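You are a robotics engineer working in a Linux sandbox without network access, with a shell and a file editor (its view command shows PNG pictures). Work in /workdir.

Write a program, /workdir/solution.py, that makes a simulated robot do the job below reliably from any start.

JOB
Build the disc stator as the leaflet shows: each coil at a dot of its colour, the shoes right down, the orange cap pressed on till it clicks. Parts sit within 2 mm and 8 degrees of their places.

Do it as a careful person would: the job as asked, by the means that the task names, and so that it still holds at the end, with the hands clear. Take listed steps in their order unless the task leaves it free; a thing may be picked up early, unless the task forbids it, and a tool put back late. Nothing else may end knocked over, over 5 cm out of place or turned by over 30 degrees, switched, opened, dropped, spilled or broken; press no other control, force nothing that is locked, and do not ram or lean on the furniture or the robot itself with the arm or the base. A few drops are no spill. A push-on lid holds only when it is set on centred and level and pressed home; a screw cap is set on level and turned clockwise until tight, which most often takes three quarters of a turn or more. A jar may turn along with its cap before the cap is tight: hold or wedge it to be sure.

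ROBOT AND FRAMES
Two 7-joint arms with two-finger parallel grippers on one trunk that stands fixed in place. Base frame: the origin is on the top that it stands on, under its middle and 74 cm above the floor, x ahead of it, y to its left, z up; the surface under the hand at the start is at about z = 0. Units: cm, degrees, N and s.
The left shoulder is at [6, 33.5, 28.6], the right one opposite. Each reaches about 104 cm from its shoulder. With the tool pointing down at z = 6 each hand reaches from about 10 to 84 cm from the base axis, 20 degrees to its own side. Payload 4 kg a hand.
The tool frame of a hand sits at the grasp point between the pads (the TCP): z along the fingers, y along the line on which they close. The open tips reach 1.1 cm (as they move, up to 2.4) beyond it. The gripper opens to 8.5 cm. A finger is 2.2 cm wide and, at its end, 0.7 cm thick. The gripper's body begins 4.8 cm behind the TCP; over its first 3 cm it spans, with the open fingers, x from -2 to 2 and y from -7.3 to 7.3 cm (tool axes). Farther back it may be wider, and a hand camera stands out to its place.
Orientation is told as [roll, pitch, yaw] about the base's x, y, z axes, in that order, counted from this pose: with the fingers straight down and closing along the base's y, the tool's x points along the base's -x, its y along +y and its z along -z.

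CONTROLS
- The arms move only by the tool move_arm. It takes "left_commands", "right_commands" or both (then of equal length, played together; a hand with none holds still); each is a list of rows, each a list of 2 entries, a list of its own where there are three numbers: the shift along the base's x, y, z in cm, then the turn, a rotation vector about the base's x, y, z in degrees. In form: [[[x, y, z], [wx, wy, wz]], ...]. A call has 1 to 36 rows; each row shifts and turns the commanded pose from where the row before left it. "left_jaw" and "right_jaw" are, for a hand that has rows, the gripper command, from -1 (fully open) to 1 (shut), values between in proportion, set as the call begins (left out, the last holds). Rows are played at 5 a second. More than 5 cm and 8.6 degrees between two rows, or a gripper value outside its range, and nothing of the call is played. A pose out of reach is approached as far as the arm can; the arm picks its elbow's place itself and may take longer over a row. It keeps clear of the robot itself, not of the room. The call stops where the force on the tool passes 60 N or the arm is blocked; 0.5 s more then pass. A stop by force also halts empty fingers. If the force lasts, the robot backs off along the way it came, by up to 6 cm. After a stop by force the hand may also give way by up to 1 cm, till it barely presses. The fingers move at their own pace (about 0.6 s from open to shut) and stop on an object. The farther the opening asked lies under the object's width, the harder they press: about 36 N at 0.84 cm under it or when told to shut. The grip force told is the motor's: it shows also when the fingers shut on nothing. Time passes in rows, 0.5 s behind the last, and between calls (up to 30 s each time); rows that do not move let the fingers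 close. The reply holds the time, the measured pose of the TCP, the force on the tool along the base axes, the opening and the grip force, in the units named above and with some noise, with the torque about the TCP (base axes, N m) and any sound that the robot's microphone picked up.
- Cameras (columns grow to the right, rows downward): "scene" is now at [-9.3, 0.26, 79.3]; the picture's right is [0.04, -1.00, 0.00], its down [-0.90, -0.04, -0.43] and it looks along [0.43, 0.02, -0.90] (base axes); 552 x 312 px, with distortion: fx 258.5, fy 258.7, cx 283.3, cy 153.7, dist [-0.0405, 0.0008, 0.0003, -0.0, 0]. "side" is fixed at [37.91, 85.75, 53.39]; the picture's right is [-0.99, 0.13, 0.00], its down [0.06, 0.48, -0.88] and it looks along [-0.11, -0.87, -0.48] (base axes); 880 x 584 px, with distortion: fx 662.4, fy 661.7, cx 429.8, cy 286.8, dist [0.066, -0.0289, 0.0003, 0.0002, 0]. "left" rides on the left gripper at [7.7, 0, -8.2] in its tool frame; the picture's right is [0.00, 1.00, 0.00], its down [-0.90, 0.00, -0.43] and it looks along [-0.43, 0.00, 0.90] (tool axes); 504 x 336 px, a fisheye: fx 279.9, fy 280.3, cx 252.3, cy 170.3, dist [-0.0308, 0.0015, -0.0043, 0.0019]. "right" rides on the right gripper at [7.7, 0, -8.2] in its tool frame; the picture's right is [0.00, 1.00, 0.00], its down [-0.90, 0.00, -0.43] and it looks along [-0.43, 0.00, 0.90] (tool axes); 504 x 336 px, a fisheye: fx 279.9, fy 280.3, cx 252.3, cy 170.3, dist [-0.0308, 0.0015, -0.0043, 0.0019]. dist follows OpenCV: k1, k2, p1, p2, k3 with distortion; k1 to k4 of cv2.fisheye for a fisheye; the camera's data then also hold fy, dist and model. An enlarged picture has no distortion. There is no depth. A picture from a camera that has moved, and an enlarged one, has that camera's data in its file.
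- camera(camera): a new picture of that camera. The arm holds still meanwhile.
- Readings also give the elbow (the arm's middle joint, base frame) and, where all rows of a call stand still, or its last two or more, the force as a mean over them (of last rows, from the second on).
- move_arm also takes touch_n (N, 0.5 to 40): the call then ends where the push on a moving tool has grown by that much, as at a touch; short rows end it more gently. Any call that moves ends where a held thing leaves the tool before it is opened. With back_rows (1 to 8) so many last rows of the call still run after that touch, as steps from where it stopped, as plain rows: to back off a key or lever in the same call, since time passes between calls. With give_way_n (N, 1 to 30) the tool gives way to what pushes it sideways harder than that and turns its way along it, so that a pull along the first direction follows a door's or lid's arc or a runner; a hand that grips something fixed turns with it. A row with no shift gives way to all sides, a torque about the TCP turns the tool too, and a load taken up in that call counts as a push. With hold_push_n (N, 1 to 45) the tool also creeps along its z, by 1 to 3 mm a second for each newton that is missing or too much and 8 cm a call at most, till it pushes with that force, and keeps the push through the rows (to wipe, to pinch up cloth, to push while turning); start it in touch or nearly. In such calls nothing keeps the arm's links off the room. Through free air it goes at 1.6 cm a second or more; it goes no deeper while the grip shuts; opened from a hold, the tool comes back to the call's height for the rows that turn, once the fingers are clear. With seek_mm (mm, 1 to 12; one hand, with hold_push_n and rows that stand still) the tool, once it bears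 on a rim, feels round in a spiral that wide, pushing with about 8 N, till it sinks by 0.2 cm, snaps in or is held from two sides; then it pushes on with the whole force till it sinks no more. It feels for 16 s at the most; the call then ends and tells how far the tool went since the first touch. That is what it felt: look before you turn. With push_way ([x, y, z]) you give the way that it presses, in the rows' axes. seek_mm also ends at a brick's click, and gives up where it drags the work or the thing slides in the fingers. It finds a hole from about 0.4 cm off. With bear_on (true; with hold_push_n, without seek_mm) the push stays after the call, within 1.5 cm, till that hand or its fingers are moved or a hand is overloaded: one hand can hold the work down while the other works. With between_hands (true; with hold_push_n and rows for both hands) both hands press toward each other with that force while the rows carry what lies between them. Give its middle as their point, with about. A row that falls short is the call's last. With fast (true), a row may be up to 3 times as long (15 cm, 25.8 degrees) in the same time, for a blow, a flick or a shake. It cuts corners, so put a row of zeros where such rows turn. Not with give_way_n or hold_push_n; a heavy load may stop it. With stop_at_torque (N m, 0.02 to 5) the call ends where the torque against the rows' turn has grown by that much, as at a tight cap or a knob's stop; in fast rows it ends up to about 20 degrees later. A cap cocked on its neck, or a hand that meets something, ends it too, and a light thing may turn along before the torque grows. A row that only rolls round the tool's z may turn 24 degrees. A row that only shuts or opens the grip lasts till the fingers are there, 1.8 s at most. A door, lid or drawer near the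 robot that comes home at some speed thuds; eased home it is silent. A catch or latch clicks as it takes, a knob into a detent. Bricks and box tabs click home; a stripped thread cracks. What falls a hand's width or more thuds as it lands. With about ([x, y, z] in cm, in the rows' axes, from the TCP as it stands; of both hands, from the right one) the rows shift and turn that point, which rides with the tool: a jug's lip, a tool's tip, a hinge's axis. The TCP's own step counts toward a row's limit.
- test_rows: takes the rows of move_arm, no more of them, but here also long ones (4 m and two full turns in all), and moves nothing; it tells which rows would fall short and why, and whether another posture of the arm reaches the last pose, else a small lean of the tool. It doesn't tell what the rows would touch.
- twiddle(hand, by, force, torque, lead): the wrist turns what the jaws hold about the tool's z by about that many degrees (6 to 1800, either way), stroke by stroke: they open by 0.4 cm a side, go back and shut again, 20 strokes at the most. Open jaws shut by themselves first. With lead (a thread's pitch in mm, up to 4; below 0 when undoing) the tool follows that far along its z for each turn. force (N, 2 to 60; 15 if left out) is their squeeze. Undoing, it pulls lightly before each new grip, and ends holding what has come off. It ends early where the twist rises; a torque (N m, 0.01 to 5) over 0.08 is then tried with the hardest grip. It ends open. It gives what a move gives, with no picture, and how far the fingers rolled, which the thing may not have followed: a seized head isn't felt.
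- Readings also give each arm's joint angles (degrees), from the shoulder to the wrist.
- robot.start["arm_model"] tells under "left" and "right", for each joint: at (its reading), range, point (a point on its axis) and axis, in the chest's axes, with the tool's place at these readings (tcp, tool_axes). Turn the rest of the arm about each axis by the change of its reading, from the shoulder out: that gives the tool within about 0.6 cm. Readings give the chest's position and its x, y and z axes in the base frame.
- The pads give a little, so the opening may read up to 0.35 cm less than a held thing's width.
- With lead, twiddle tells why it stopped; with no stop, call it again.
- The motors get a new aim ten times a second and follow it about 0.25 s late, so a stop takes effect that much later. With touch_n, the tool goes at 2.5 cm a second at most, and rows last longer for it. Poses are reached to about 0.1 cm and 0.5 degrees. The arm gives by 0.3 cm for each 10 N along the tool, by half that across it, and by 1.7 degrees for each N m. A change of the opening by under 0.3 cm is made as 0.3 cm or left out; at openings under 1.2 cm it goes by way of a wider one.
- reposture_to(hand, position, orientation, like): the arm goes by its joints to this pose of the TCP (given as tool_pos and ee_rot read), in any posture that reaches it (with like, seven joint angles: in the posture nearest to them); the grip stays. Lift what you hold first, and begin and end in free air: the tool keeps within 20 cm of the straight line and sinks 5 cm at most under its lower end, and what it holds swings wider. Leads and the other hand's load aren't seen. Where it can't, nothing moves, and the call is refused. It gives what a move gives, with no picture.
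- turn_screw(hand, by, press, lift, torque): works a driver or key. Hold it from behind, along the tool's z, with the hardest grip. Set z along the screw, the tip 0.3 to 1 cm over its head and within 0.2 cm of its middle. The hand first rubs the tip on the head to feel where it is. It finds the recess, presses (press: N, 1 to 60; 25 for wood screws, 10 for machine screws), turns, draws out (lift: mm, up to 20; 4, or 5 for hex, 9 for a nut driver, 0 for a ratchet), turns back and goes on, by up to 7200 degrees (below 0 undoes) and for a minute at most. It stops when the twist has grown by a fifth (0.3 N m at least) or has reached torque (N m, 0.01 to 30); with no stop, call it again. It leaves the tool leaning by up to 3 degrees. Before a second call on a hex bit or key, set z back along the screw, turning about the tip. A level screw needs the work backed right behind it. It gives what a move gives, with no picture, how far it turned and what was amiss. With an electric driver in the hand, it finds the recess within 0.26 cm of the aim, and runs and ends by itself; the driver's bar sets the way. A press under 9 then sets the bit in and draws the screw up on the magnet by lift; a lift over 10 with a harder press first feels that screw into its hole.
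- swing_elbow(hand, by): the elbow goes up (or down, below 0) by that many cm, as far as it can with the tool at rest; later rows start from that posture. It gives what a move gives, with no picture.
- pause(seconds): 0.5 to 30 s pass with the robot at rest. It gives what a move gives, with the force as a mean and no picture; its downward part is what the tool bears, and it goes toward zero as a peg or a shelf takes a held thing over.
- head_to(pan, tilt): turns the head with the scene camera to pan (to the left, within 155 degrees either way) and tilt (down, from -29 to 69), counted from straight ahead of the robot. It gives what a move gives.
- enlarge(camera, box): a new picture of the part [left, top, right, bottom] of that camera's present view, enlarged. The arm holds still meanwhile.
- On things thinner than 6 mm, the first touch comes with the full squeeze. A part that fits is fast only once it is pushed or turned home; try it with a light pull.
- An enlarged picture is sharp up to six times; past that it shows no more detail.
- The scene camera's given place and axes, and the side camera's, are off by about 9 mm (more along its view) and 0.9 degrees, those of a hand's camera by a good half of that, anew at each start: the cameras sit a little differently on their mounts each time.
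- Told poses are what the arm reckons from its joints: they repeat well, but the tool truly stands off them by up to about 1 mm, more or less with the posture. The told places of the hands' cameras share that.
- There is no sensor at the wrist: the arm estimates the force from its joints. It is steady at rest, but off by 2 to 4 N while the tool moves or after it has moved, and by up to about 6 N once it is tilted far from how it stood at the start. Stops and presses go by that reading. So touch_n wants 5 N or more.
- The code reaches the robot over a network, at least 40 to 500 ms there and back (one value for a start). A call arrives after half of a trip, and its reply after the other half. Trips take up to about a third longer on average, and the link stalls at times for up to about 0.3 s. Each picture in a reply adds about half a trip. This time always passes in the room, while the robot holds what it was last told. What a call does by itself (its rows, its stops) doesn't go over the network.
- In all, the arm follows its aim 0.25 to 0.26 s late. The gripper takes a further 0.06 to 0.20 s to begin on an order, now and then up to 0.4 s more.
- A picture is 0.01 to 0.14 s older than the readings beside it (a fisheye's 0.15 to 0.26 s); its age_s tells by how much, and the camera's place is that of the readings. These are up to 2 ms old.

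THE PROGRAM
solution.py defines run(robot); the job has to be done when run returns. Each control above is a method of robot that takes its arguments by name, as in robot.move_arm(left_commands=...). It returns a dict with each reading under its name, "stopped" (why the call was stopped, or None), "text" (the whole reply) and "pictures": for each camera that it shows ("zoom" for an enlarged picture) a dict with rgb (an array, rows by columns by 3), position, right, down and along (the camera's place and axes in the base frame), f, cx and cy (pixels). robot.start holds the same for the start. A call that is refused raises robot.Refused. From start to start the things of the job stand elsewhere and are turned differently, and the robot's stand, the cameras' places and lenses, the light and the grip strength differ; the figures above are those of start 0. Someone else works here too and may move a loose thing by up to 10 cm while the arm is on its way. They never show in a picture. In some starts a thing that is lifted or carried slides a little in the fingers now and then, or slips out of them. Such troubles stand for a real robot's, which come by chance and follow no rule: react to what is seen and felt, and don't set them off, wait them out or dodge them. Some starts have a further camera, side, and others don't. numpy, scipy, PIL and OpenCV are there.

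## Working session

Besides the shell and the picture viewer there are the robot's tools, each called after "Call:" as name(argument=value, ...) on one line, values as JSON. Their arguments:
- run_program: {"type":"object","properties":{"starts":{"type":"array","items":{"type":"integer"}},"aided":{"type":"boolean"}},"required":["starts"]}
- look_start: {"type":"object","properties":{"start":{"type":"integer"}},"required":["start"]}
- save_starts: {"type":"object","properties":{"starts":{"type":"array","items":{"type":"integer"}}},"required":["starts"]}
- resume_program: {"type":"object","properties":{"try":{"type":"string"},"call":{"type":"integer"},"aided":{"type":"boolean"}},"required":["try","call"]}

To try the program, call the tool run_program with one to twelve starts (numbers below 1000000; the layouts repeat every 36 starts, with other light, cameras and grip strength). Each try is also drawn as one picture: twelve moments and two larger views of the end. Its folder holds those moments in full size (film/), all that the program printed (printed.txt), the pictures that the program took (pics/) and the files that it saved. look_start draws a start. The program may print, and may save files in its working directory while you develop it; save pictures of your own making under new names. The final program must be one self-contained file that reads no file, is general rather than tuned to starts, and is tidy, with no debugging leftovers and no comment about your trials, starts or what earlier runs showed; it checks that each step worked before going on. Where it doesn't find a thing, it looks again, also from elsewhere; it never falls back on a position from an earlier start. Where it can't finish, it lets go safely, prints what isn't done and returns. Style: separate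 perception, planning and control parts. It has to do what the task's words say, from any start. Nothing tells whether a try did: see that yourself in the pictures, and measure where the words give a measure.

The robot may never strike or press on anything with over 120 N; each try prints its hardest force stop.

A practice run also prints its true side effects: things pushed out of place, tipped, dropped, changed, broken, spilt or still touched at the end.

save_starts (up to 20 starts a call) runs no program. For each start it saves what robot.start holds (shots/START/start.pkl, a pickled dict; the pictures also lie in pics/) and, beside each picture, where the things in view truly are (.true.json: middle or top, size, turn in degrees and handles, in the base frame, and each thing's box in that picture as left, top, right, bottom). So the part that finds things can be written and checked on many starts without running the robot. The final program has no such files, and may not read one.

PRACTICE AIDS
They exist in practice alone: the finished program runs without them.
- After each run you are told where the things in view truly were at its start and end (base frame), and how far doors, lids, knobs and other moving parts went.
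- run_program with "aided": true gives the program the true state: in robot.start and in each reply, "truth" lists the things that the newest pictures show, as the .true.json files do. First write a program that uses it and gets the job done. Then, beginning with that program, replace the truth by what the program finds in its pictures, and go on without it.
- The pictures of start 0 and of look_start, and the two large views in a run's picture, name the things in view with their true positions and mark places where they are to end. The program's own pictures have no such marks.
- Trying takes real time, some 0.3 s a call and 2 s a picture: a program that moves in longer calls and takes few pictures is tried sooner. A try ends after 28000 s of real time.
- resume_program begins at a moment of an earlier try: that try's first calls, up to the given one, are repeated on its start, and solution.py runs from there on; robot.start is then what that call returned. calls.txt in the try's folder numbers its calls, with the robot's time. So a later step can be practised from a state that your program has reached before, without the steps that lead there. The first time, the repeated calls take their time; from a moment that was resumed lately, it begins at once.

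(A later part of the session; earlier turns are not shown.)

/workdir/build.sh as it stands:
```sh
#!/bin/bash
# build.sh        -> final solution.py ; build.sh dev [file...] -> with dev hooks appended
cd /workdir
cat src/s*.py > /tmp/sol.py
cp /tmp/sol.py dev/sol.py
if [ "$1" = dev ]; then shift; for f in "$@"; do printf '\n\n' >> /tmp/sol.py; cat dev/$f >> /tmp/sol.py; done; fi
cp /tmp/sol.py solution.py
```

```bash
cd /workdir && cat src/s6*.py src/s7*.py src/s8*.py
```

```text
# =============================================================================
# What is known of the bench
# =============================================================================

WORK_RADIUS = 58.0
SEAT_HEIGHTS = {DISC: PLATE_TOP, **dict.fromkeys(COILS.values(), 1.65), SHOE: TOOTH_TOP - 1.2, RING: 2.8, CAP: 4.1}


class Bench:
    def __init__(self):
        self.nest = self.yoke = self.leaflet = self.tray = None
        self.dots = None        # the colour at each tooth
        self.loose = []         # parts that lie about
        self.built = []         # parts in the stator, in the yoke's frame
        self.vacated = []       # places where parts have lain
        self.lost = []          # parts that were last seen or held here
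        self.refuted = []       # sightings that a close look did not bear out

    def fixtures(self):
        return [thing for thing in (self.nest, self.yoke, self.leaflet, self.tray) if thing]

    def stator(self):
        return [Thing(part.shape, self.yoke.pose @ part.pose) for part in self.built]

    def obstacles(self):
        return self.fixtures() + self.stator() + self.loose

    def missing(self, shape):
        return NEEDED[shape] - sum(part.shape is shape for part in self.built)

    def known(self, shapes):
        return [thing for thing in self.loose if thing.shape in shapes]

    def note(self, things, doubt):
        """Takes in sightings; each replaces what was thought to lie there."""
        for thing in distinct(things):
            if any(old.shape is thing.shape and distance(old.middle, thing.middle) < 1.5 for old in self.refuted):
                continue
            rivals = [old for old in self.loose if distance(old.middle, thing.middle) < 2.5]
            if all(old.shape is thing.shape and old.doubt >= doubt for old in rivals):
                self.loose = [old for old in self.loose if old not in rivals]
                pose = thing.levelled(self.floors(thing.shape, thing.middle))
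                self.loose.append(Thing(thing.shape, pose, thing.score, doubt))

    def seats(self, shape):
        """The poses that are still open to a part, in the yoke's frame."""
        lift = flat_pose(0, 0, SEAT_HEIGHTS[shape])
        if shape.period < 360:
            return [lift @ flat_pose(0, 0, 0, 60 * k) for k in range(6)]
        taken = [part.pose for part in self.built if part.shape is shape]
        return [lift @ slot for slot, colour in zip(SLOTS, self.dots) if shape in (SHOE, COILS[colour])
                and all(distance(slot, pose) > 1 for pose in taken)]

    def floors(self, shape, point):
        """The heights on which a part near a point may rest."""
        def outside(thing):
            return (np.abs(carry(inverse(thing.pose), point[None])[0, :2]) - thing.shape.half).max()

        if distance(point, self.yoke.pose) < 7.5:
            return PLATE_TOP, TOOTH_TOP, POST_TOP
        if outside(self.nest) < 1:
            return 0.0, NEST.height
        if self.tray and outside(self.tray) < -1.2:
            return (TRAY_FLOOR, TRAY_TOP) if shape is SHOE else (TRAY_TOP,)
        if self.tray and outside(self.tray) < 1:
            return 0.0, TRAY_FLOOR
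        return (0.0,)

    def spots(self):
        """Places that are surely on the table, as they lie between the things on it."""
        places = [*self.vacated, *(thing.middle for thing in self.fixtures() + self.loose if thing.score > 0.6)]
        centre = self.yoke.pose[:3, 3]
        spots = {tuple(np.round((centre + share * (place - centre))[:2] / 2) * 2)
                 for place in places for share in (0.45, 0.6, 0.8, 1.0)}
        return np.array([(*spot, 0.0) for spot in sorted(spots)])


# =============================================================================
# Looking
# =============================================================================

class Scout:
    """Takes pictures and keeps the bench up to date with them."""

    def __init__(self, body, bench, mover):
        self.body, self.bench, self.mover = body, bench, mover

    def use(self, hand):
        """Brings an arm out, with its camera calibrated."""
        self.mover.use(hand)
        if hand not in self.body.mounts:
            self.calibrate()

    def overview(self, pan, tilt):
        self.body.call("head_to", pan=float(pan), tilt=float(tilt))
        return self.body.picture("scene")

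    def find_fixtures(self):
        """Finds the nest, the leaflet and the tray with the head's camera."""
        bench = self.bench
        for pan, tilt in ((0, 55), (40, 55), (-40, 55), (0, 40), (80, 60), (-80, 60)):
            view = View(self.overview(pan, tilt))
            centre = view.on_level(view.size * (0.5, 0.65), 0)
            nests = [nest for nest in sightings(view, NEST, centre, 50) if nest.score > 0.6]
            if nests:
                break
        else:
            raise Setback("the nest with the yoke was not found")
        bench.nest = Thing(NEST, nests[0].levelled([0]))
        bench.yoke = Thing(YOKE, bench.nest.pose)
        bench.leaflet = find_leaflet(view, bench.nest)
        trays = sightings(view, TRAY, bench.nest.middle, 42, [bench.leaflet])
        bench.tray = next((Thing(TRAY, tray.levelled([0]), tray.score, 0.5) for tray in trays
                           if distance(tray.pose, bench.nest.pose) > 15), None)

    def survey(self, shapes, pan=0):
        """Looks over the bench for loose parts, in enlarged pictures of the head's camera."""
        bench, centre = self.bench, self.bench.nest.middle
        self.mover.park()
        picture = self.overview(0.5 * np.degrees(np.arctan2(centre[1], centre[0])) + pan, 55)
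        nests = [nest for nest in matches(View(picture), NEST, centre, 5) if nest.score > 0.5]
        correction = make_pose((centre - nests[0].middle) * (1, 1, 0) if nests else (0, 0, 0))
        whole, cover = View(picture, correction), [bench.leaflet, Thing(COVER, bench.yoke.pose)]
        found = sightings(whole, DISC, centre, 45, cover) if DISC in shapes else []
        places = centre + grid(WORK_RADIUS, 4)
        for box in tiles(whole.project(places[whole.clear(places, cover)]), whole.size):
            view = View(self.body.picture("scene", box), correction)
            corners = view.on_level(view.size * np.array([(0, 0), (0, 1), (1, 0), (1, 1)]), 0)
            middle = corners.mean(0)
            radius = min(40, np.linalg.norm(corners - middle, axis=1).max())
            for shape in shapes:
                if shape is not DISC:
                    found += sightings(view, shape, middle, radius, cover, 10 if shape is SHOE else 3,
                                       toppled=shape is SHOE or bool(bench.built))
        found = distinct([thing for thing in found
                          if thing.score > 0.35 and distance(thing.middle, centre) < WORK_RADIUS])
        bench.loose = [thing for thing in bench.loose if thing.shape not in shapes]
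        for shape in shapes:
            for thing in found:
                if thing.shape is shape and len(bench.known([shape])) < bench.missing(shape):
                    bench.note([thing], 0.6)

    def viewpoint(self, hand, point, away, like=None, but=()):
        like = self.body.tool(hand) if like is None else like
        return self.mover.space(hand, but).viewpoint(point, away, like, hand_balls(8.5))

    def look_at(self, point, away, like=None, opening=None, hands=HANDS):
        """Brings a hand's camera over a point, if it can with the arm that is out, or the first one named."""
        first = hands[0] if len(hands) == 1 else self.mover.hand
        for hand in sorted(hands, key=lambda hand: (hand != first, distance(self.body.linkages[hand].shoulder, point))):
            for length in (away, away + 8):
                pose = self.viewpoint(hand, point, length, like)
                if pose is not None:
                    if hand != self.mover.hand:
                        self.use(hand)
                    return self.mover.travel(pose, opening)
        raise Setback("a place is out of the hand cameras' reach")

    def scan(self, shapes, point, radius=14):
        """Looks for parts round a point with a hand's camera."""
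        bench = self.bench
        self.look_at(point, 27, opening=8.5)
        view = self.body.hand_view(self.mover.hand, point[None], radius + 2)
        cover = [bench.leaflet, *bench.stator()]
        for shape in shapes:
            found = sightings(view, shape, point, radius, cover, 12 if shape is SHOE else 4, toppled=True)
            bench.note([thing for thing in found if thing.score > 0.35], 0.3)

    def search(self, shapes):
        """Looks farther and farther afield till a part of one of these shapes is known."""
        bench = self.bench

        def round_about(centre, reach):
            places = centre + grid(reach, 17)
            places = places[np.argsort(np.linalg.norm(places - centre, axis=1))]
            return [lambda place=place: self.scan(shapes, place * (1, 1, 0)) for place in places]

        looks = [lambda thing=thing: self.scan(shapes, thing.middle * (1, 1, 0))
                 for thing in bench.lost if thing.shape in shapes]
        bench.lost = [thing for thing in bench.lost if thing.shape not in shapes]
        if SHOE in shapes and bench.tray:
            looks += round_about(bench.tray.middle, 26)
        looks += [lambda pan=pan: self.survey(shapes, pan) for pan in (0, 35, -35)]
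        looks += round_about(bench.yoke.middle, 52)
        for look in looks:
            if bench.known(shapes):
                return
            with contextlib.suppress(Setback):
                look()
        if not bench.known(shapes):
            bench.refuted.clear()
            raise Setback(f"no {' or '.join(shape.name for shape in shapes)} was found")

    def calibrate(self):
        """Measures the yoke from several sides, and with it how the hand's camera is mounted."""
        body, bench, hand = self.body, self.bench, self.mover.hand
        linkage, centre = body.linkages[hand], bench.yoke.middle
        out = centre - linkage.shoulder
        bearing = np.degrees(np.arctan2(out[1], out[0])) + 180
        way = -linkage.signs[6] * np.sign(body.joints(hand)[6])
        views, yokes = [], []
        for yaw, away, aside in ((130, 24, (0, 0)), (45, 17, (-4, 3)), (-45, 23, (-3, -4)), (-130, 16, (0, 0))):
            like = make_pose(rotation=turn(Z, bearing + way * yaw) @ TOOL_DOWN)
            self.look_at(centre - like[:3, :2] @ aside, away, like, 8.5, [hand])
            view = body.hand_view(hand, carry(bench.yoke.pose, YOKE.corners), 1 if views else 3)
            found = matches(view, YOKE, centre, 2 if views else 4, bench.stator(), slack=LOOSE)
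            if found and found[0].score > 0.4:
                views.append(view)
                yokes.append(found[0])
                centre = found[0].middle
        if len(views) < 3:
            raise Setback("the yoke could not be measured")
        mount, pose, _ = calibrate(views, yokes, bench.stator())
        body.mounts[hand] = mount
        if bench.dots is None:
            shift = (pose[:3, 3] - bench.nest.pose[:3, 3]) * (1, 1, 0)
            for thing in bench.obstacles():
                thing.pose = shifted(thing.pose, shift)
            bench.yoke.pose = pose
            for view in views:
                view.pose = view.tool @ mount @ inverse(view.tool) @ view.told
            bench.dots = dot_colours(views, bench.yoke)

    def inspect(self, thing, like=None, hands=HANDS):
        """Looks closely at a loose part and its neighbours: the view, and the ways in which it may lie."""
        bench, shape = self.bench, thing.shape
        self.look_at(thing.middle, 15 + 1.5 * shape.radius, like, hands=hands)
        view = self.body.hand_view(self.mover.hand, thing.middle[None], shape.radius + 6)
        found = matches(view, shape, thing.middle, 2.5, bench.stator(), bench.floors(shape, thing.middle), True)
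        if not found or found[0].score < 0.4:
            bench.loose.remove(thing)
            bench.refuted.append(thing)
            bench.lost.append(thing)
            raise Setback(f"the {shape.name} is not where it was")
        thing.pose, thing.score, thing.doubt = found[0].levelled(bench.floors(shape, found[0].middle)), found[0].score, 0
        for other in bench.loose:
            if other.doubt and distance(other.middle, thing.middle) < 7.5 and view.shows(other.middle, 30):
                seen = matches(view, other.shape, other.middle, 1.5, floors=bench.floors(other.shape, other.middle)[:1])
                if seen and seen[0].score > 0.5:
                    other.pose, other.doubt = seen[0].levelled(bench.floors(other.shape, other.middle)), 0.1
        tray = bench.tray
        if tray and tray.doubt and distance(tray.pose, thing.middle) < 15:
            seen = fit([view], tray, (0.5, 0.5, 0.05, 0.3, 0.3, 2), bench.loose, reach=1.0)
            tray.pose = seen.levelled([0])
        return view, [option for option in found[:4] if credit(option) > 0.6 * credit(found[0])]

    def confirm(self, thing, first, options):
        """Settles a part's pose with a second view."""
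        view = self.body.hand_view(self.mover.hand, thing.middle[None], thing.shape.radius + 3)
        best = max((fit([first, view], option, LOOSE, self.bench.stator(), reach=0.4) for option in options), key=credit)
        if best.score < 0.3:
            raise Setback(f"the {thing.shape.name} does not lie as it seemed to")
        thing.pose, thing.score = best.levelled(self.bench.floors(thing.shape, best.middle)), best.score

    def measure_load(self, points=np.zeros((0, 3))):
        """Measures how the held part sits in the fingers, in a picture that shows the points too."""
        mover, tool = self.mover, self.mover.tool
        part = Thing(mover.load.shape, tool @ mover.load.pose)
        view = self.body.hand_view(mover.hand, np.vstack([points, carry(part.pose, part.shape.corners)]), 0.8)
        part = refit(view, part, (0.3, 0.05, 0.15, 0.7, 3, 1.5), (), tool[:3, :3])
        if part.score > 0.3:
            mover.load = Thing(part.shape, inverse(tool) @ part.pose, part.score)
        return view, part

    def measure_yoke(self, view, others=()):
        """Brings the yoke's pose up to date, as it can turn and shift a little in its nest."""
        bench = self.bench
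        yoke = fit([view], bench.yoke, (0.2, 0.2, 0.1, 0.15, 0.15, 1.5), [*others, *bench.stator()], reach=0.3)
        if yoke.score > 0.25:
            bench.yoke.pose = flat_pose(*yoke.pose[:3, 3], yaw_of(yoke.pose))

    def measure_hover(self, seat):
        """Measures the held part and the yoke under it in one picture."""
        yoke = self.bench.yoke
        rim = carry(yoke.pose, YOKE.corners)
        near = np.linalg.norm(rim - (yoke.pose @ seat)[:3, 3], axis=1) < 9
        view, part = self.measure_load(rim[near & ((rim - yoke.middle) @ self.mover.tool[:3, 0] > -2)])
        self.measure_yoke(view, [part])

    def measure_seated(self, part):
        """How a part sits off its seat, which is given in the yoke's frame; None if it does not show there."""
        bench = self.bench
        view = self.body.hand_view(self.mover.hand, carry(bench.yoke.pose, YOKE.corners), 0.5)
        self.measure_yoke(view, [Thing(part.shape, bench.yoke.pose @ part.pose)])
        seat = Thing(part.shape, bench.yoke.pose @ part.pose)
        seen = fit([view], seat, (0.3, 0.3, 0.5, 2, 2, 3), [bench.yoke, *bench.stator()], reach=0.3)
        return inverse(seat.pose) @ seen.pose if seen.score > 0.25 else None


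# =============================================================================
# The job
# =============================================================================

STEPS = [[DISC], list(COILS.values()), [SHOE], [RING], [CAP]]
PATIENCE = 14           # setbacks in a row after which a step is given up


class Planner:
    """Chooses what to take next, with which hand, and where to bring it."""

    def __init__(self, bench, mover):
        self.bench, self.mover = bench, mover

    def price(self, plan):
        return plan.cost + 15 * (plan.hand != self.mover.hand)

    def fitting(self, thing, but):
        seats = [self.bench.yoke.pose @ seat for seat in self.bench.seats(thing.shape)]
        plans = [plan_fitting(self.mover.space(hand, but), hand, thing, seats) for hand in HANDS]
        return min(filter(None, plans), key=self.price, default=None)

    def free_spots(self, thing, count):
        """Roomy places within easy reach, and what each costs."""
        spots = self.bench.spots()
        room = thing.shape.half.max() + 3.5
        ball = np.array([(0, 0, room + 1.5, room)])
        rings = np.column_stack([circle(room, 12), np.full(12, 1.0), np.zeros(12)])
        gaps = self.mover.space("left", [thing]).gaps(make_pose(spots), np.vstack([ball, rings, rings * (0.5, 0.5, 1, 1)]))
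        reach = np.array([np.linalg.norm((spots - arm.shoulder)[:, :2], axis=1)
                          for arm in self.mover.body.linkages.values()])
        costs = np.maximum(0, np.abs(reach - 45) - 15).sum(0) + 0.1 * np.linalg.norm(spots - thing.middle, axis=1)
        costs += 40 * np.maximum(0, 0.9 - gaps)
        order = np.argsort(costs)[:count]
        return spots[order], costs[order]

    def shifting(self, thing):
        """A plan to stand a thing where it can be taken from above, or at least to lay it down less tilted."""
        shape = thing.shape
        spots, costs = self.free_spots(thing, 6)
        rests = shape.rests(True) if shape.period else np.concatenate(
            [shape.rests(True), turn(Z, np.arange(15, 360, 15))])
        tilts = np.degrees(np.arccos(np.clip(rests[:, 2, 2], -1, 1)))
        if shape is DISC:
            rests, tilts = turn(Z, np.arange(0, 360, 15)), np.zeros(24)
        for kind in (tilts < 1, (tilts > 1) & (tilts < tilt_of(thing.pose) - 25)):
            goals = np.concatenate([shape.lying(rests[kind], *spot[:2]) for spot in spots])
            goal_costs = np.repeat(costs, kind.sum())
            for _ in range(4 if kind.any() else 0):
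                plans = [plan_shifting(self.mover.space(hand, [thing]), hand, thing, goals, goal_costs)
                         for hand in HANDS]
                plan = min(filter(None, plans), key=self.price, default=None)
                if plan is None:
                    break
                if tilt_of(plan.goal) > 1 or self.fitting(Thing(shape, plan.goal), [thing]):
                    return plan
                goal_costs[np.linalg.norm(goals[:, :3, 3] - plan.goal[:3, 3], axis=1) < 1] = 1000
        return None

    def plan(self, thing):
        return self.fitting(thing, [thing]) or self.shifting(thing)

    def choose(self, things):
        """The part that is easiest to fit and surest to be there."""
        def trouble(thing):
            plan = self.fitting(thing, [thing])
            return (self.price(plan) if plan else 100) + 200 * max(0, 0.65 - thing.score) + 60 * thing.setbacks

        return min(things, key=trouble)


class Job:
    def __init__(self, robot):
        self.body, self.bench = Body(robot), Bench()
        self.mover = Mover(self.body, self.bench)
        self.scout = Scout(self.body, self.bench, self.mover)
        self.planner = Planner(self.bench, self.mover)

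    def build(self):
        self.mover.unfold()
        self.scout.find_fixtures()
        self.scout.survey(PARTS)
        for shapes in STEPS:
            self.complete(shapes)

    def complete(self, shapes):
        """Fits all parts of one step of the leaflet."""
        bench, setbacks = self.bench, 0
        while wanted := [shape for shape in shapes if bench.missing(shape)]:
            count = len(bench.built)
            try:
                self.scout.search(wanted)
                self.handle(self.planner.choose(bench.known(wanted)))
            except Setback as setback:
                print(f"Setback: {setback}.")
                self.recover(setback)
            setbacks = 0 if len(bench.built) > count else setbacks + 1
            if setbacks > PATIENCE:
                raise Setback("too many setbacks in a row")

    def recover(self, setback):
        if isinstance(setback, Dropped):
            self.bench.lost.append(setback.thing)
            self.mover.lift(4)
        if self.mover.load:
            raise setback

    def handle(self, thing):
        """Takes a part and fits it, or moves it to where it can be taken better."""
        mover, scout = self.mover, self.scout
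        thing.setbacks += 1
        plan = self.planner.plan(thing)
        if plan:
            scout.use(plan.hand)
        view, options = scout.inspect(thing, plan and plan.grasp)
        for _ in range(3):
            plan, planned = self.planner.plan(thing), thing.pose
            if plan is None:
                raise Setback(f"no way was found to take the {thing.shape.name}")
            scout.use(plan.hand)
            mover.travel(plan.grasp @ flat_pose(0, 0, -STAND_OFF), plan.width + FINGER_PLAY)
            scout.confirm(thing, view, options)
            grasp = thing.pose @ inverse(planned) @ plan.grasp
            if np.linalg.norm((grasp - plan.grasp)[:3, 3]) < 0.7 and angle_between(grasp, plan.grasp) < 9:
                break
        else:
            raise Setback(f"the {thing.shape.name} could not be measured")
        mover.take(thing, grasp, plan.width)
        self.bench.loose.remove(thing)
        self.bench.vacated.append(thing.middle)
        mover.lift(2.5)
        if plan.seats:
            self.fit_in(min(self.bench.seats(thing.shape), key=lambda seat: np.abs(
                self.bench.yoke.pose @ seat - plan.goal).sum()))
        else:
            self.set_down(plan.goal)

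    def set_down(self, goal):
        mover = self.mover
        shape = mover.load.shape
        mover.travel(shifted(goal, 2.5 * Z) @ inverse(mover.load.pose))
        self.scout.measure_load()
        tool = goal @ inverse(mover.load.pose)
        mover.feel((shifted(tool, 0.8 * Z), 0.45), (shifted(tool, -0.4 * Z), 0.12))
        thing = Thing(shape, goal, doubt=0.2)
        mover.let_go(mover.grip + FINGER_PLAY)
        mover.back_off(STAND_OFF)
        self.bench.loose.append(thing)

    def fit_in(self, seat):
        body, bench, mover, hand = self.body, self.bench, self.mover, self.mover.hand
        shape = mover.load.shape
        entry = (TOOTH_TOP if shape.period == 360 else POST_TOP) - seat[2, 3]

        def tool_at(height):
            return shifted(bench.yoke.pose @ seat, height * Z) @ inverse(mover.load.pose)

        def gap():
            return (mover.tool @ mover.load.pose)[2, 3] - (bench.yoke.pose @ seat)[2, 3]

        mover.travel(tool_at(entry + 1.5))
        self.scout.measure_hover(seat)
        mover.slide(tool_at(entry + 0.5))
        self.scout.measure_hover(seat)
        rest = 0.6 if shape is RING else -0.3
        touched = mover.feel((tool_at(entry + 0.3), 0.1), (tool_at(entry - 0.3), 0.1),
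                             (tool_at(max(rest, 0.3) + 0.05), 0.3), (tool_at(rest), 0.12))
        print("GAP", shape.name, touched, round(gap(), 2), "entry", round(entry, 2))
        if touched and gap() > entry - 0.4:
            body.stay(hand, 3, hold_push_n=10, seek_mm=2)
            print("GAP after seek", round(gap(), 2))
        if shape in (SHOE, CAP):
            for force in (12, 25, 40) if shape is CAP else (12, 25):
                body.stay(hand, 5, hold_push_n=force)
                print("GAP after push", force, round(gap(), 2))
        mover.let_go(mover.grip + 0.55)
        mover.lift(4.5)
        part = Thing(shape, seat)
        offset = self.scout.measure_seated(part)
        print("GAP seated", None if offset is None else (offset[:3, 3].round(2), spin_of(offset[:3, :3]).round(1)))
        bench.built.append(part)


def run(robot):
    job = Job(robot)
    try:
        job.build()
    except Setback as setback:
        print("Not done:", setback)
    job.mover.park()
```

```bash
cd /workdir && cat dev/hook.py dev/t.py dev/p1.py dev/ed.py lib_dev.py; cat /tmp/v4.py; ls /tmp/fix*.pkl | wc -l
```

```text
# ---- development logging ----
import pickle as _pk, time as _tm, builtins as _bi, traceback as _tb
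_LOG = open("log.txt", "w"); _EV = []; _S = {}
def _say(*a):
    b = _S.get("body"); _bi.print("%6.1f %4.0f" % (b.reading["time"] if b else 0, _tm.time() - _S.setdefault("t0", _tm.time())), *a, file=_LOG, flush=True)
def print(*a):
    _say("PRINT", *a)
    if not str(a[0]).startswith("GAP"): _bi.print("%.0f" % _S["body"].reading["time"], *a)
def _r(v, n=2): return np.round(np.asarray(v, float), n).tolist()
def _tell(t): return f"{t.shape.name[:9]} {_r(t.pose[:3,3])} yaw {yaw_of(t.pose):.1f} tilt {tilt_of(t.pose):.1f} s {t.score:.2f}"
def _wrap(owner, name, after=None, before=None):
    old = getattr(owner, name) if owner else globals()[name]
    def new(*a, **k):
        if before: before(*a, **k)
        r = old(*a, **k)
        if after: after(r, *a, **k)
        return r
    setattr(owner, name, new) if owner else globals().__setitem__(name, new)
def _call(r, body, control, **k):
    _S["body"] = body; _S["calls"] = _S.get("calls", 0) + 1
    if "truth" in r: _S["truth"] = r["truth"]
    if control in ("camera", "enlarge"):
        _S["pic"] = dict(list(r["pictures"].values())[0], camera=k["camera"], call=_S["calls"]); return
    h = k.get("hand") or ("left" if "left_commands" in k else "right")
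    opt = {a: (round(b, 2) if isinstance(b, float) else b) for a, b in k.items() if "commands" not in a and a not in ("position", "orientation", "like", "hand")}
    extra = ""
    if r.get("stopped") or "hold_push_n" in k or "sound" in r["text"] or "reach" in r["text"]:
        extra = " || " + " ; ".join(l for l in r["text"].split("\n") if not any(w in l for w in ("_tool_pos", "_ee_rot", "_force:", "_torque", "_opening", "joint angles", "_elbow", "chest ", "head pan", "time:", "joints allow", "mean force"))).replace("the force on the tool changed by as much as was asked; the commanded pose now lies on the row's line, as far along as the tool", "TOUCH")[:420]
    _say(f"  #{_S['calls']}", control, h[0], len(k.get(h + "_commands", ())), opt or "", _r(r[h + "_tool_pos"]), "F", _r(r[h + "_force"], 0), "o", r[h + "_opening"], "q3 %.0f q7 %.0f" % tuple(np.array(r[h + "_joint angles"])[[2, 6]]), extra)
_wrap(Body, "call", _call)
def _view(r, self, picture, *a, **k):
    self.index = next((i for i, e in enumerate(_EV) if e[0] == "view" and e[1]["picture"]["rgb"] is picture["rgb"]), None)
    if self.index is None or _EV[self.index][1]["picture"].get("call"):
        if "pic" in _S and _S["pic"]["rgb"] is picture["rgb"]:
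            job = _S["job"]; hand = _S["pic"]["camera"]
            e = dict(picture=_S["pic"], pose=self.pose, tool=self.tool, opening=job.body.opening(hand) if hand in HANDS else None, truth=_S.get("truth"), by=[f.name for f in _tb.extract_stack()[-7:-2] if f.name != "new"], time=job.body.reading["time"],
                     built=[(t.shape.name, t.pose) for t in job.bench.built], things=[(t.shape.name, t.pose.copy()) for t in job.bench.fixtures() + job.bench.loose], load=job.mover.load and (job.mover.load.shape.name, job.mover.load.pose))
            if self.index is None: self.index = len(_EV); _EV.append(("view", e))
            else: _EV[self.index] = ("view", e)
_wrap(View, "__init__", _view)
def _fit(r, views, thing, *a, **k):
    by = [f.name for f in _tb.extract_stack()[-5:-2] if f.name not in ("new", "<genexpr>", "<listcomp>")][-1]
    if by not in ("matches", "find_leaflet", "refit"):
        _EV.append(("fit", dict(by=by, views=[v.index for v in views], name=thing.shape.name, start=thing.pose, pose=r.pose, score=r.score)))
        _say("fit", by, [v.index for v in views], _tell(r), "moved", _r(r.middle - thing.middle), _r(spin_of(r.pose[:3, :3] @ thing.pose[:3, :3].T), 1))
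_wrap(None, "fit", _fit)
def _matches(r, view, shape, *a, **k):
    if view.tool is not None and r:
        _EV.append(("fit", dict(by="matches", views=[view.index], name=shape.name, start=r[0].pose, pose=r[0].pose, score=r[0].score)))
        _say("match", view.index, _tell(r[0]), [(round(t.score, 2), int(tilt_of(t.pose))) for t in r[1:4]])
_wrap(None, "matches", _matches)
def _refit(r, view, thing, *a):
    _EV.append(("fit", dict(by="refit", views=[view.index], name=thing.shape.name, start=thing.pose, pose=r.pose, score=r.score)))
    ax = view.tool[:3, :3]
    _say("refit", view.index, _tell(r), "slid", _r((r.middle - thing.middle) @ ax), _r(spin_of(r.pose[:3, :3] @ thing.pose[:3, :3].T) @ ax, 1))
_wrap(None, "refit", _refit)
_wrap(Planner, "plan", lambda r, p, t: _say("plan", r and (r.hand, "seat" if r.seats else "SHIFT", _r(r.goal[:3, 3], 1), "lean %.0f" % (180 - tilt_of(r.grasp)), "w %.2f cost %.0f" % (r.width, r.cost))))
_wrap(Scout, "scan", lambda r, s, sh, p, *a: _say("scan", _r(p, 0), [_tell(t) for t in s.bench.known(sh)]))
_wrap(None, "calibrate", lambda r, *a: _say("calibrated", _r(r[0][:3, 3]), _r(spin_of(r[0][:3, :3])), _r(r[1][:3, 3]), "yaw %.2f" % yaw_of(r[1]), "miss %.2f" % r[2]))
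_wrap(None, "dot_colours", lambda r, *a: _say("dots", r))
_wrap(Scout, "survey", lambda r, s, *a, **k: [_say("known", _tell(t)) for t in s.bench.fixtures() + s.bench.loose])
_wrap(Job, "handle", before=lambda j, t: _say("HANDLE", _tell(t)))
_wrap(Job, "__init__", lambda r, j, robot: _S.update(job=j, body=j.body))
_run = run
def run(robot):
    t0 = _tm.time()
    try: _run(robot)
    except Exception: _say(_tb.format_exc()); _bi.print(_tb.format_exc()[-500:])
    _say("END calls", _S.get("calls"), "real %.0f cpu %.0f" % (_tm.time() - t0, _tm.process_time()))
    for kind, e in _EV:
        if kind == "view": e["picture"] = dict(e["picture"], rgb=cv2.imencode(".png", e["picture"]["rgb"])[1])
    _pk.dump(_EV, open("log.pkl", "wb"))
# offline helpers: from t import *
import sys,glob,pickle,time,json,os
sys.path.insert(0,'/workdir'); sys.path.insert(0,'/workdir/dev')
open('/workdir/dev/sol.py','w').write(''.join(open(f).read() for f in sorted(glob.glob('/workdir/src/s*.py'))))
from sol import *
import sol
from lib_dev import things,start,mosaic
np.set_printoptions(precision=2,suppress=True,linewidth=160)
def overlay(view,things,others=(),crop=None,size=400):
    """BGR picture with the things' visible edge points."""
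    im=np.clip(view.rgb,0,255).astype('u1')[...,::-1].copy(); x0=y0=0
    if crop is not None:
        c=view.project(things[0].middle if crop is True else np.array(crop[0])); h=int(view.scale(things[0].middle if crop is True else np.array(crop[0]))*(things[0].shape.radius*1.5 if crop is True else crop[1]))+4
        x0,y0=int(c[0])-h,int(c[1])-h
        im=cv2.warpAffine(im,np.float32([[1,0,-x0],[0,1,-y0]]),(2*h,2*h))
    sc=size/im.shape[1]; im=cv2.resize(im,None,fx=sc,fy=sc,interpolation=cv2.INTER_CUBIC)
    for t in things:
        seen,w,px,n=outline_in(view,t,[o for o in others if o is not t])
        for u,k in zip(px,w):
            u=(u-(x0,y0)+.5)*sc-.5
            cv2.circle(im,(int(u[0]*16),int(u[1]*16)),14,(255,0,255) if k>.9 else (255,255,0),-1,cv2.LINE_AA,4)
    return im
def label(im,s): cv2.putText(im,s,(3,14),0,.45,(0,0,0),3,cv2.LINE_AA); cv2.putText(im,s,(3,14),0,.45,(255,255,255),1,cv2.LINE_AA); return im
def tell(t): return f"{t.shape.name[:9]} {t.pose[:3,3].round(2).tolist()} yaw {yaw_of(t.pose):.1f} tilt {tilt_of(t.pose):.1f} s {t.score:.2f}"
SHAPES={s.name:s for s in (*PARTS,YOKE,NEST,TRAY,LEAFLET)}
class Log:
    def __init__(s,run):
        s.dir=run if os.path.isdir(str(run)) else sorted(glob.glob(f'/workdir/runs/{run}*'))[-1]
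        s.ev=pickle.load(open(s.dir+'/log.pkl','rb'))
        s.views={i:e for i,(k,e) in enumerate(s.ev) if k=='view'}; s.fits=[e for k,e in s.ev if k=='fit']
    def view(s,i):
        e=s.views[i]; p=dict(e['picture'],rgb=cv2.imdecode(e['picture']['rgb'],1))
        v=View(p,tool=e['tool'],screens=fingers(e['tool'],e['opening']) if e['tool'] is not None else ()); v.pose=e['pose']; v.index=i; return v
    def built(s,i):
        e=s.views[i]; y=dict(e['things'])['yoke']; return [Thing(SHAPES[n],y@p) for n,p in e['built']]
    def show(s,i,size=400,crop=None):
        T={}
        for f in s.fits:
            if f['views'][-1]==i and (f['name'] not in T or f['score']>T[f['name']].score or f['by']!='confirm'): T[f['name']]=Thing(SHAPES[f['name']],f['pose'],f['score'])
        T=list(T.values())
        return label(overlay(s.view(i),T,T+(s.built(i) if s.views[i]['built'] else []),size=size,crop=crop if T else None),f"{i} {s.views[i]['by'][-2]} "+' '.join('%.2f'%t.score for t in T))
# offline planner check on truth layouts
import sys; sys.path.insert(0,'/workdir/dev')
from t import *
def world(i):
    st=start(i); job=Job(type('R',(),dict(start=st))); b=job.bench
    n,lf,tr=pickle.load(open(f'/tmp/fix{i}.pkl','rb')); T=things(i)
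    d=[t for t in T if 'disc' in t['name']][0]; v=View(st['pictures']['scene'])
    D=matches(v,DISC,np.array(d['centre']),5)[0]; sh=(np.array(d['centre'])-D.middle)*(1,1,0)
    b.nest=Thing(NEST,Thing(NEST,shifted(n,sh)).levelled([0])); b.yoke=Thing(YOKE,b.nest.pose@flat_pose(0,0,0,17)); b.leaflet=Thing(LEAFLET,shifted(lf,sh))
    P=[t for t in T if t['centre'][2]==1.3 and 'shoe' in t['name'] and t['yaw']%45==0]
    # tray: snap to pockets
    R=turn(Z,P[0]['yaw']); C=np.array([t['centre'] for t in P])*(1,1,0); cands=[C[0]-R@(x,y,0) for x in(-2.55,3.45) for y in(-5.5,0,5.5)]
    ok=[c for c in cands if (np.abs((C-c)@R)[:,:2]<(4,6)).all()]
    b.tray=Thing(TRAY,make_pose(min(ok,key=lambda c:distance(c,shifted(tr,sh))),R)); b.dots=COIL_COLOURS*2
    for t in T:
        if t['name'] in SHAPES and SHAPES[t['name']] in PARTS:
            s=SHAPES[t['name']]; Rr=turn(Z,t['yaw'])@turn(Y,t['tilt']); b.loose.append(Thing(s,s.lying(Rr,*t['centre'][:2],t['foot_top_z'][0] if not t['tilt'] else 0)))
    return job
if __name__=='__main__':
  for i in map(int,sys.argv[1:]):
    job=world(i); b=job.bench; out=[]; t0=time.time(); job.mover.hand='left'
    for shapes in STEPS:
        while b.known(shapes):
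            th=job.planner.choose(b.known(shapes)); p=job.planner.plan(th)
            if p is None: out.append(f'!!{th.shape.name[:4]}{th.middle[:2].round(0)}'); b.loose.remove(th); continue
            b.loose.remove(th); b.vacated.append(th.middle); job.mover.hand=p.hand
            if p.seats: b.built.append(Thing(th.shape,inverse(b.yoke.pose)@p.goal)); out.append(p.hand[0])
            else: b.loose.append(Thing(th.shape,p.goal)); out.append(f'<{p.hand[0]} {th.shape.name[:4]} {th.middle[0]:.0f},{th.middle[1]:.0f} l{180-tilt_of(p.grasp):.0f} c{p.cost:.0f}>')
            if len(out)>30: break
    print(i,b.yoke.pose[:2,3].round(0),''.join(out),'%.0fs'%(time.time()-t0),flush=True)
def sub(p,a,b,n=1):
    import glob; p=glob.glob('/workdir/src/'+p+'*')[0] if '/' not in p else p
    s=open(p).read(); assert a in s,(p,a[:60]); open(p,'w').write(s.replace(a,b) if n==0 else s.replace(a,b,n))
def between(p,a,b,new):
    import glob; p=glob.glob('/workdir/src/'+p+'*')[0] if '/' not in p else p
    s=open(p).read(); i=s.index(a); j=s.index(b,i+1) if b else len(s); open(p,'w').write(s[:i]+new+s[j:])
import json,pickle,numpy as np,cv2
def things(i):
    out={}
    L=[]
    for c in ['side','scene','left','right']:
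        try: d=json.load(open(f'shots/{i}/pics/000_{c}.true.json'))
        except Exception: continue
        for t in d['things']:
            k=(t['name'],tuple(t['centre']))
            if k not in out: out[k]=t
    return list(out.values())
def start(i): return pickle.load(open(f'shots/{i}/start.pkl','rb'))
def mosaic(files,out,cols=2,w=None):
    ims=[cv2.imread(f) if isinstance(f,str) else f for f in files]
    if w: ims=[cv2.resize(i,(w,int(i.shape[0]*w/i.shape[1])),interpolation=cv2.INTER_CUBIC if w>i.shape[1] else cv2.INTER_AREA) for i in ims]
    H=max(i.shape[0] for i in ims);W=max(i.shape[1] for i in ims)
    rows=(len(ims)+cols-1)//cols
    M=np.zeros((rows*H,cols*W,3),np.uint8)
    for k,i in enumerate(ims):
        if i.ndim==2: i=cv2.cvtColor(i,cv2.COLOR_GRAY2BGR)
        M[k//cols*H:k//cols*H+i.shape[0],k%cols*W:k%cols*W+i.shape[1]]=i
    cv2.imwrite(out,M)
import sys; sys.path.insert(0,'/workdir/dev')
from t import *
KIND={s.name:s for s in PARTS}
for i in range(36):
    st=start(i); v=View(st['pictures']['scene']); t0=time.time()
    n=sightings(v,NEST,np.array([40,0.]),45)[0]; lf=find_leaflet(v,n)
    Tr=sightings(v,TRAY,n.middle,45,[lf]); D=sightings(v,DISC,n.middle,45,[lf])
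    d=[t for t in things(i) if 'disc' in t['name']][0]
    P=np.array([t['centre'] for t in things(i) if t['centre'][2]==1.3 and 'shoe' in t['name']])
    print(i,'nest',n.middle[:2].round(0),'%.2f leaf %.2f'%(n.score,lf.score),'tray',[round(t.score,2) for t in Tr],'%.1f'%distance(Tr[0].middle,(P.min(0)+P.max(0))/2),'disc',[round(t.score,2) for t in D],'%.1f'%distance(D[0].middle,d['centre']),'t%.1f'%(time.time()-t0))
    pickle.dump((n.pose,lf.pose,Tr[0].pose),open(f'/tmp/fix{i}.pkl','wb'))
36
```

```bash
cd /workdir && ./build.sh dev hook.py && python -c "import ast;ast.parse(open('solution.py').read())"
```

```text
(no output)
```

Call:
run_program(starts=[0], aided=true)

```text
start 0: the program ran to its end; ended at 345 s after 157 calls; force stops 0; side effects: none; picture: runs/010_start0/film.png
truly, at the start (base frame, cm): insulating disc middle [40.0, 18.5, 0.7], turned -73.0 degrees; red coil middle [12.6, -6.0, 1.1], turned 61.0 degrees; pole shoe middle [30.6, 35.0, 1.3], turned 0.0 degrees; yellow coil middle [29.8, -26.8, 1.1], turned 172.0 degrees; pole shoe middle [30.6, 29.5, 1.3], turned 0.0 degrees; blue coil middle [13.6, -26.5, 1.1], turned -112.0 degrees; pole shoe middle [30.6, 24.0, 1.3], turned 0.0 degrees; red coil middle [39.2, -27.4, 1.1], turned -29.0 degrees; pole shoe middle [15.7, 40.3, 0.9], turned -122.0 degrees; yellow coil middle [17.9, -39.6, 1.1], turned -53.0 degrees; pole shoe middle [24.6, 29.5, 1.3], turned 0.0 degrees; blue coil middle [40.2, -16.6, 1.1], turned 161.0 degrees; pole shoe middle [24.6, 24.0, 1.3], turned 0.0 degrees; connection ring middle [42.9, 0.4, 0.7], turned -12.0 degrees; lock cap middle [50.4, -30.0, 0.8], turned -129.0 degrees; leaflet middle [59.3, 5.1, 13.3], turned -91.0 degrees
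truly, at the end (base frame, cm): insulating disc middle [29.2, 2.2, 2.1], turned -90.0 degrees; red coil middle [29.2, -2.1, 2.8], turned -90.0 degrees; pole shoe middle [30.6, 35.0, 1.3], turned 0.0 degrees; yellow coil middle [32.8, 0.0, 2.8], turned -30.0 degrees; pole shoe middle [30.6, 29.5, 1.3], turned 0.0 degrees; blue coil middle [16.3, -34.3, 1.1], turned -110.0 degrees; pole shoe middle [30.6, 24.0, 1.3], turned 0.0 degrees; red coil middle [29.2, 6.3, 2.8], turned 89.0 degrees; pole shoe middle [15.7, 40.3, 0.9], turned -122.0 degrees; yellow coil middle [17.9, -39.6, 1.1], turned -53.0 degrees; pole shoe middle [24.6, 29.5, 1.3], turned 0.0 degrees; blue coil middle [25.5, 0.1, 2.8], turned -150.0 degrees; pole shoe middle [24.6, 24.0, 1.3], turned 0.0 degrees; connection ring middle [42.9, 0.4, 0.7], turned -12.0 degrees; lock cap middle [50.4, -30.0, 0.8], turned -129.0 degrees
296 Setback: the blue coil does not lie as it seemed to.
302 Setback: the blue coil is not where it was.
309 Setback: reposture_to was refused: it found no way there; nothing moved.
311 Setback: reposture_to was refused: it found no way there; nothing moved.
314 Setback: reposture_to was refused: it found no way there; nothing moved.
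316 Setback: reposture_to was refused: it found no way there; nothing moved.
318 Setback: reposture_to was refused: it found no way there; nothing moved.
321 Setback: reposture_to was refused: it found no way there; nothing moved.
323 Setback: reposture_to was refused: it found no way there; nothing moved.
326 Setback: reposture_to was refused: it found no way there; nothing moved.
328 Setback: reposture_to was refused: it found no way there; nothing moved.
330 Setback: reposture_to was refused: it found no way there; nothing moved.
333 Setback: reposture_to was refused: it found no way there; nothing moved.
335 Setback: reposture_to was refused: it found no way there; nothing moved.
338 Setback: reposture_to was refused: it found no way there; nothing moved.
338 Not done: too many setbacks in a row
```

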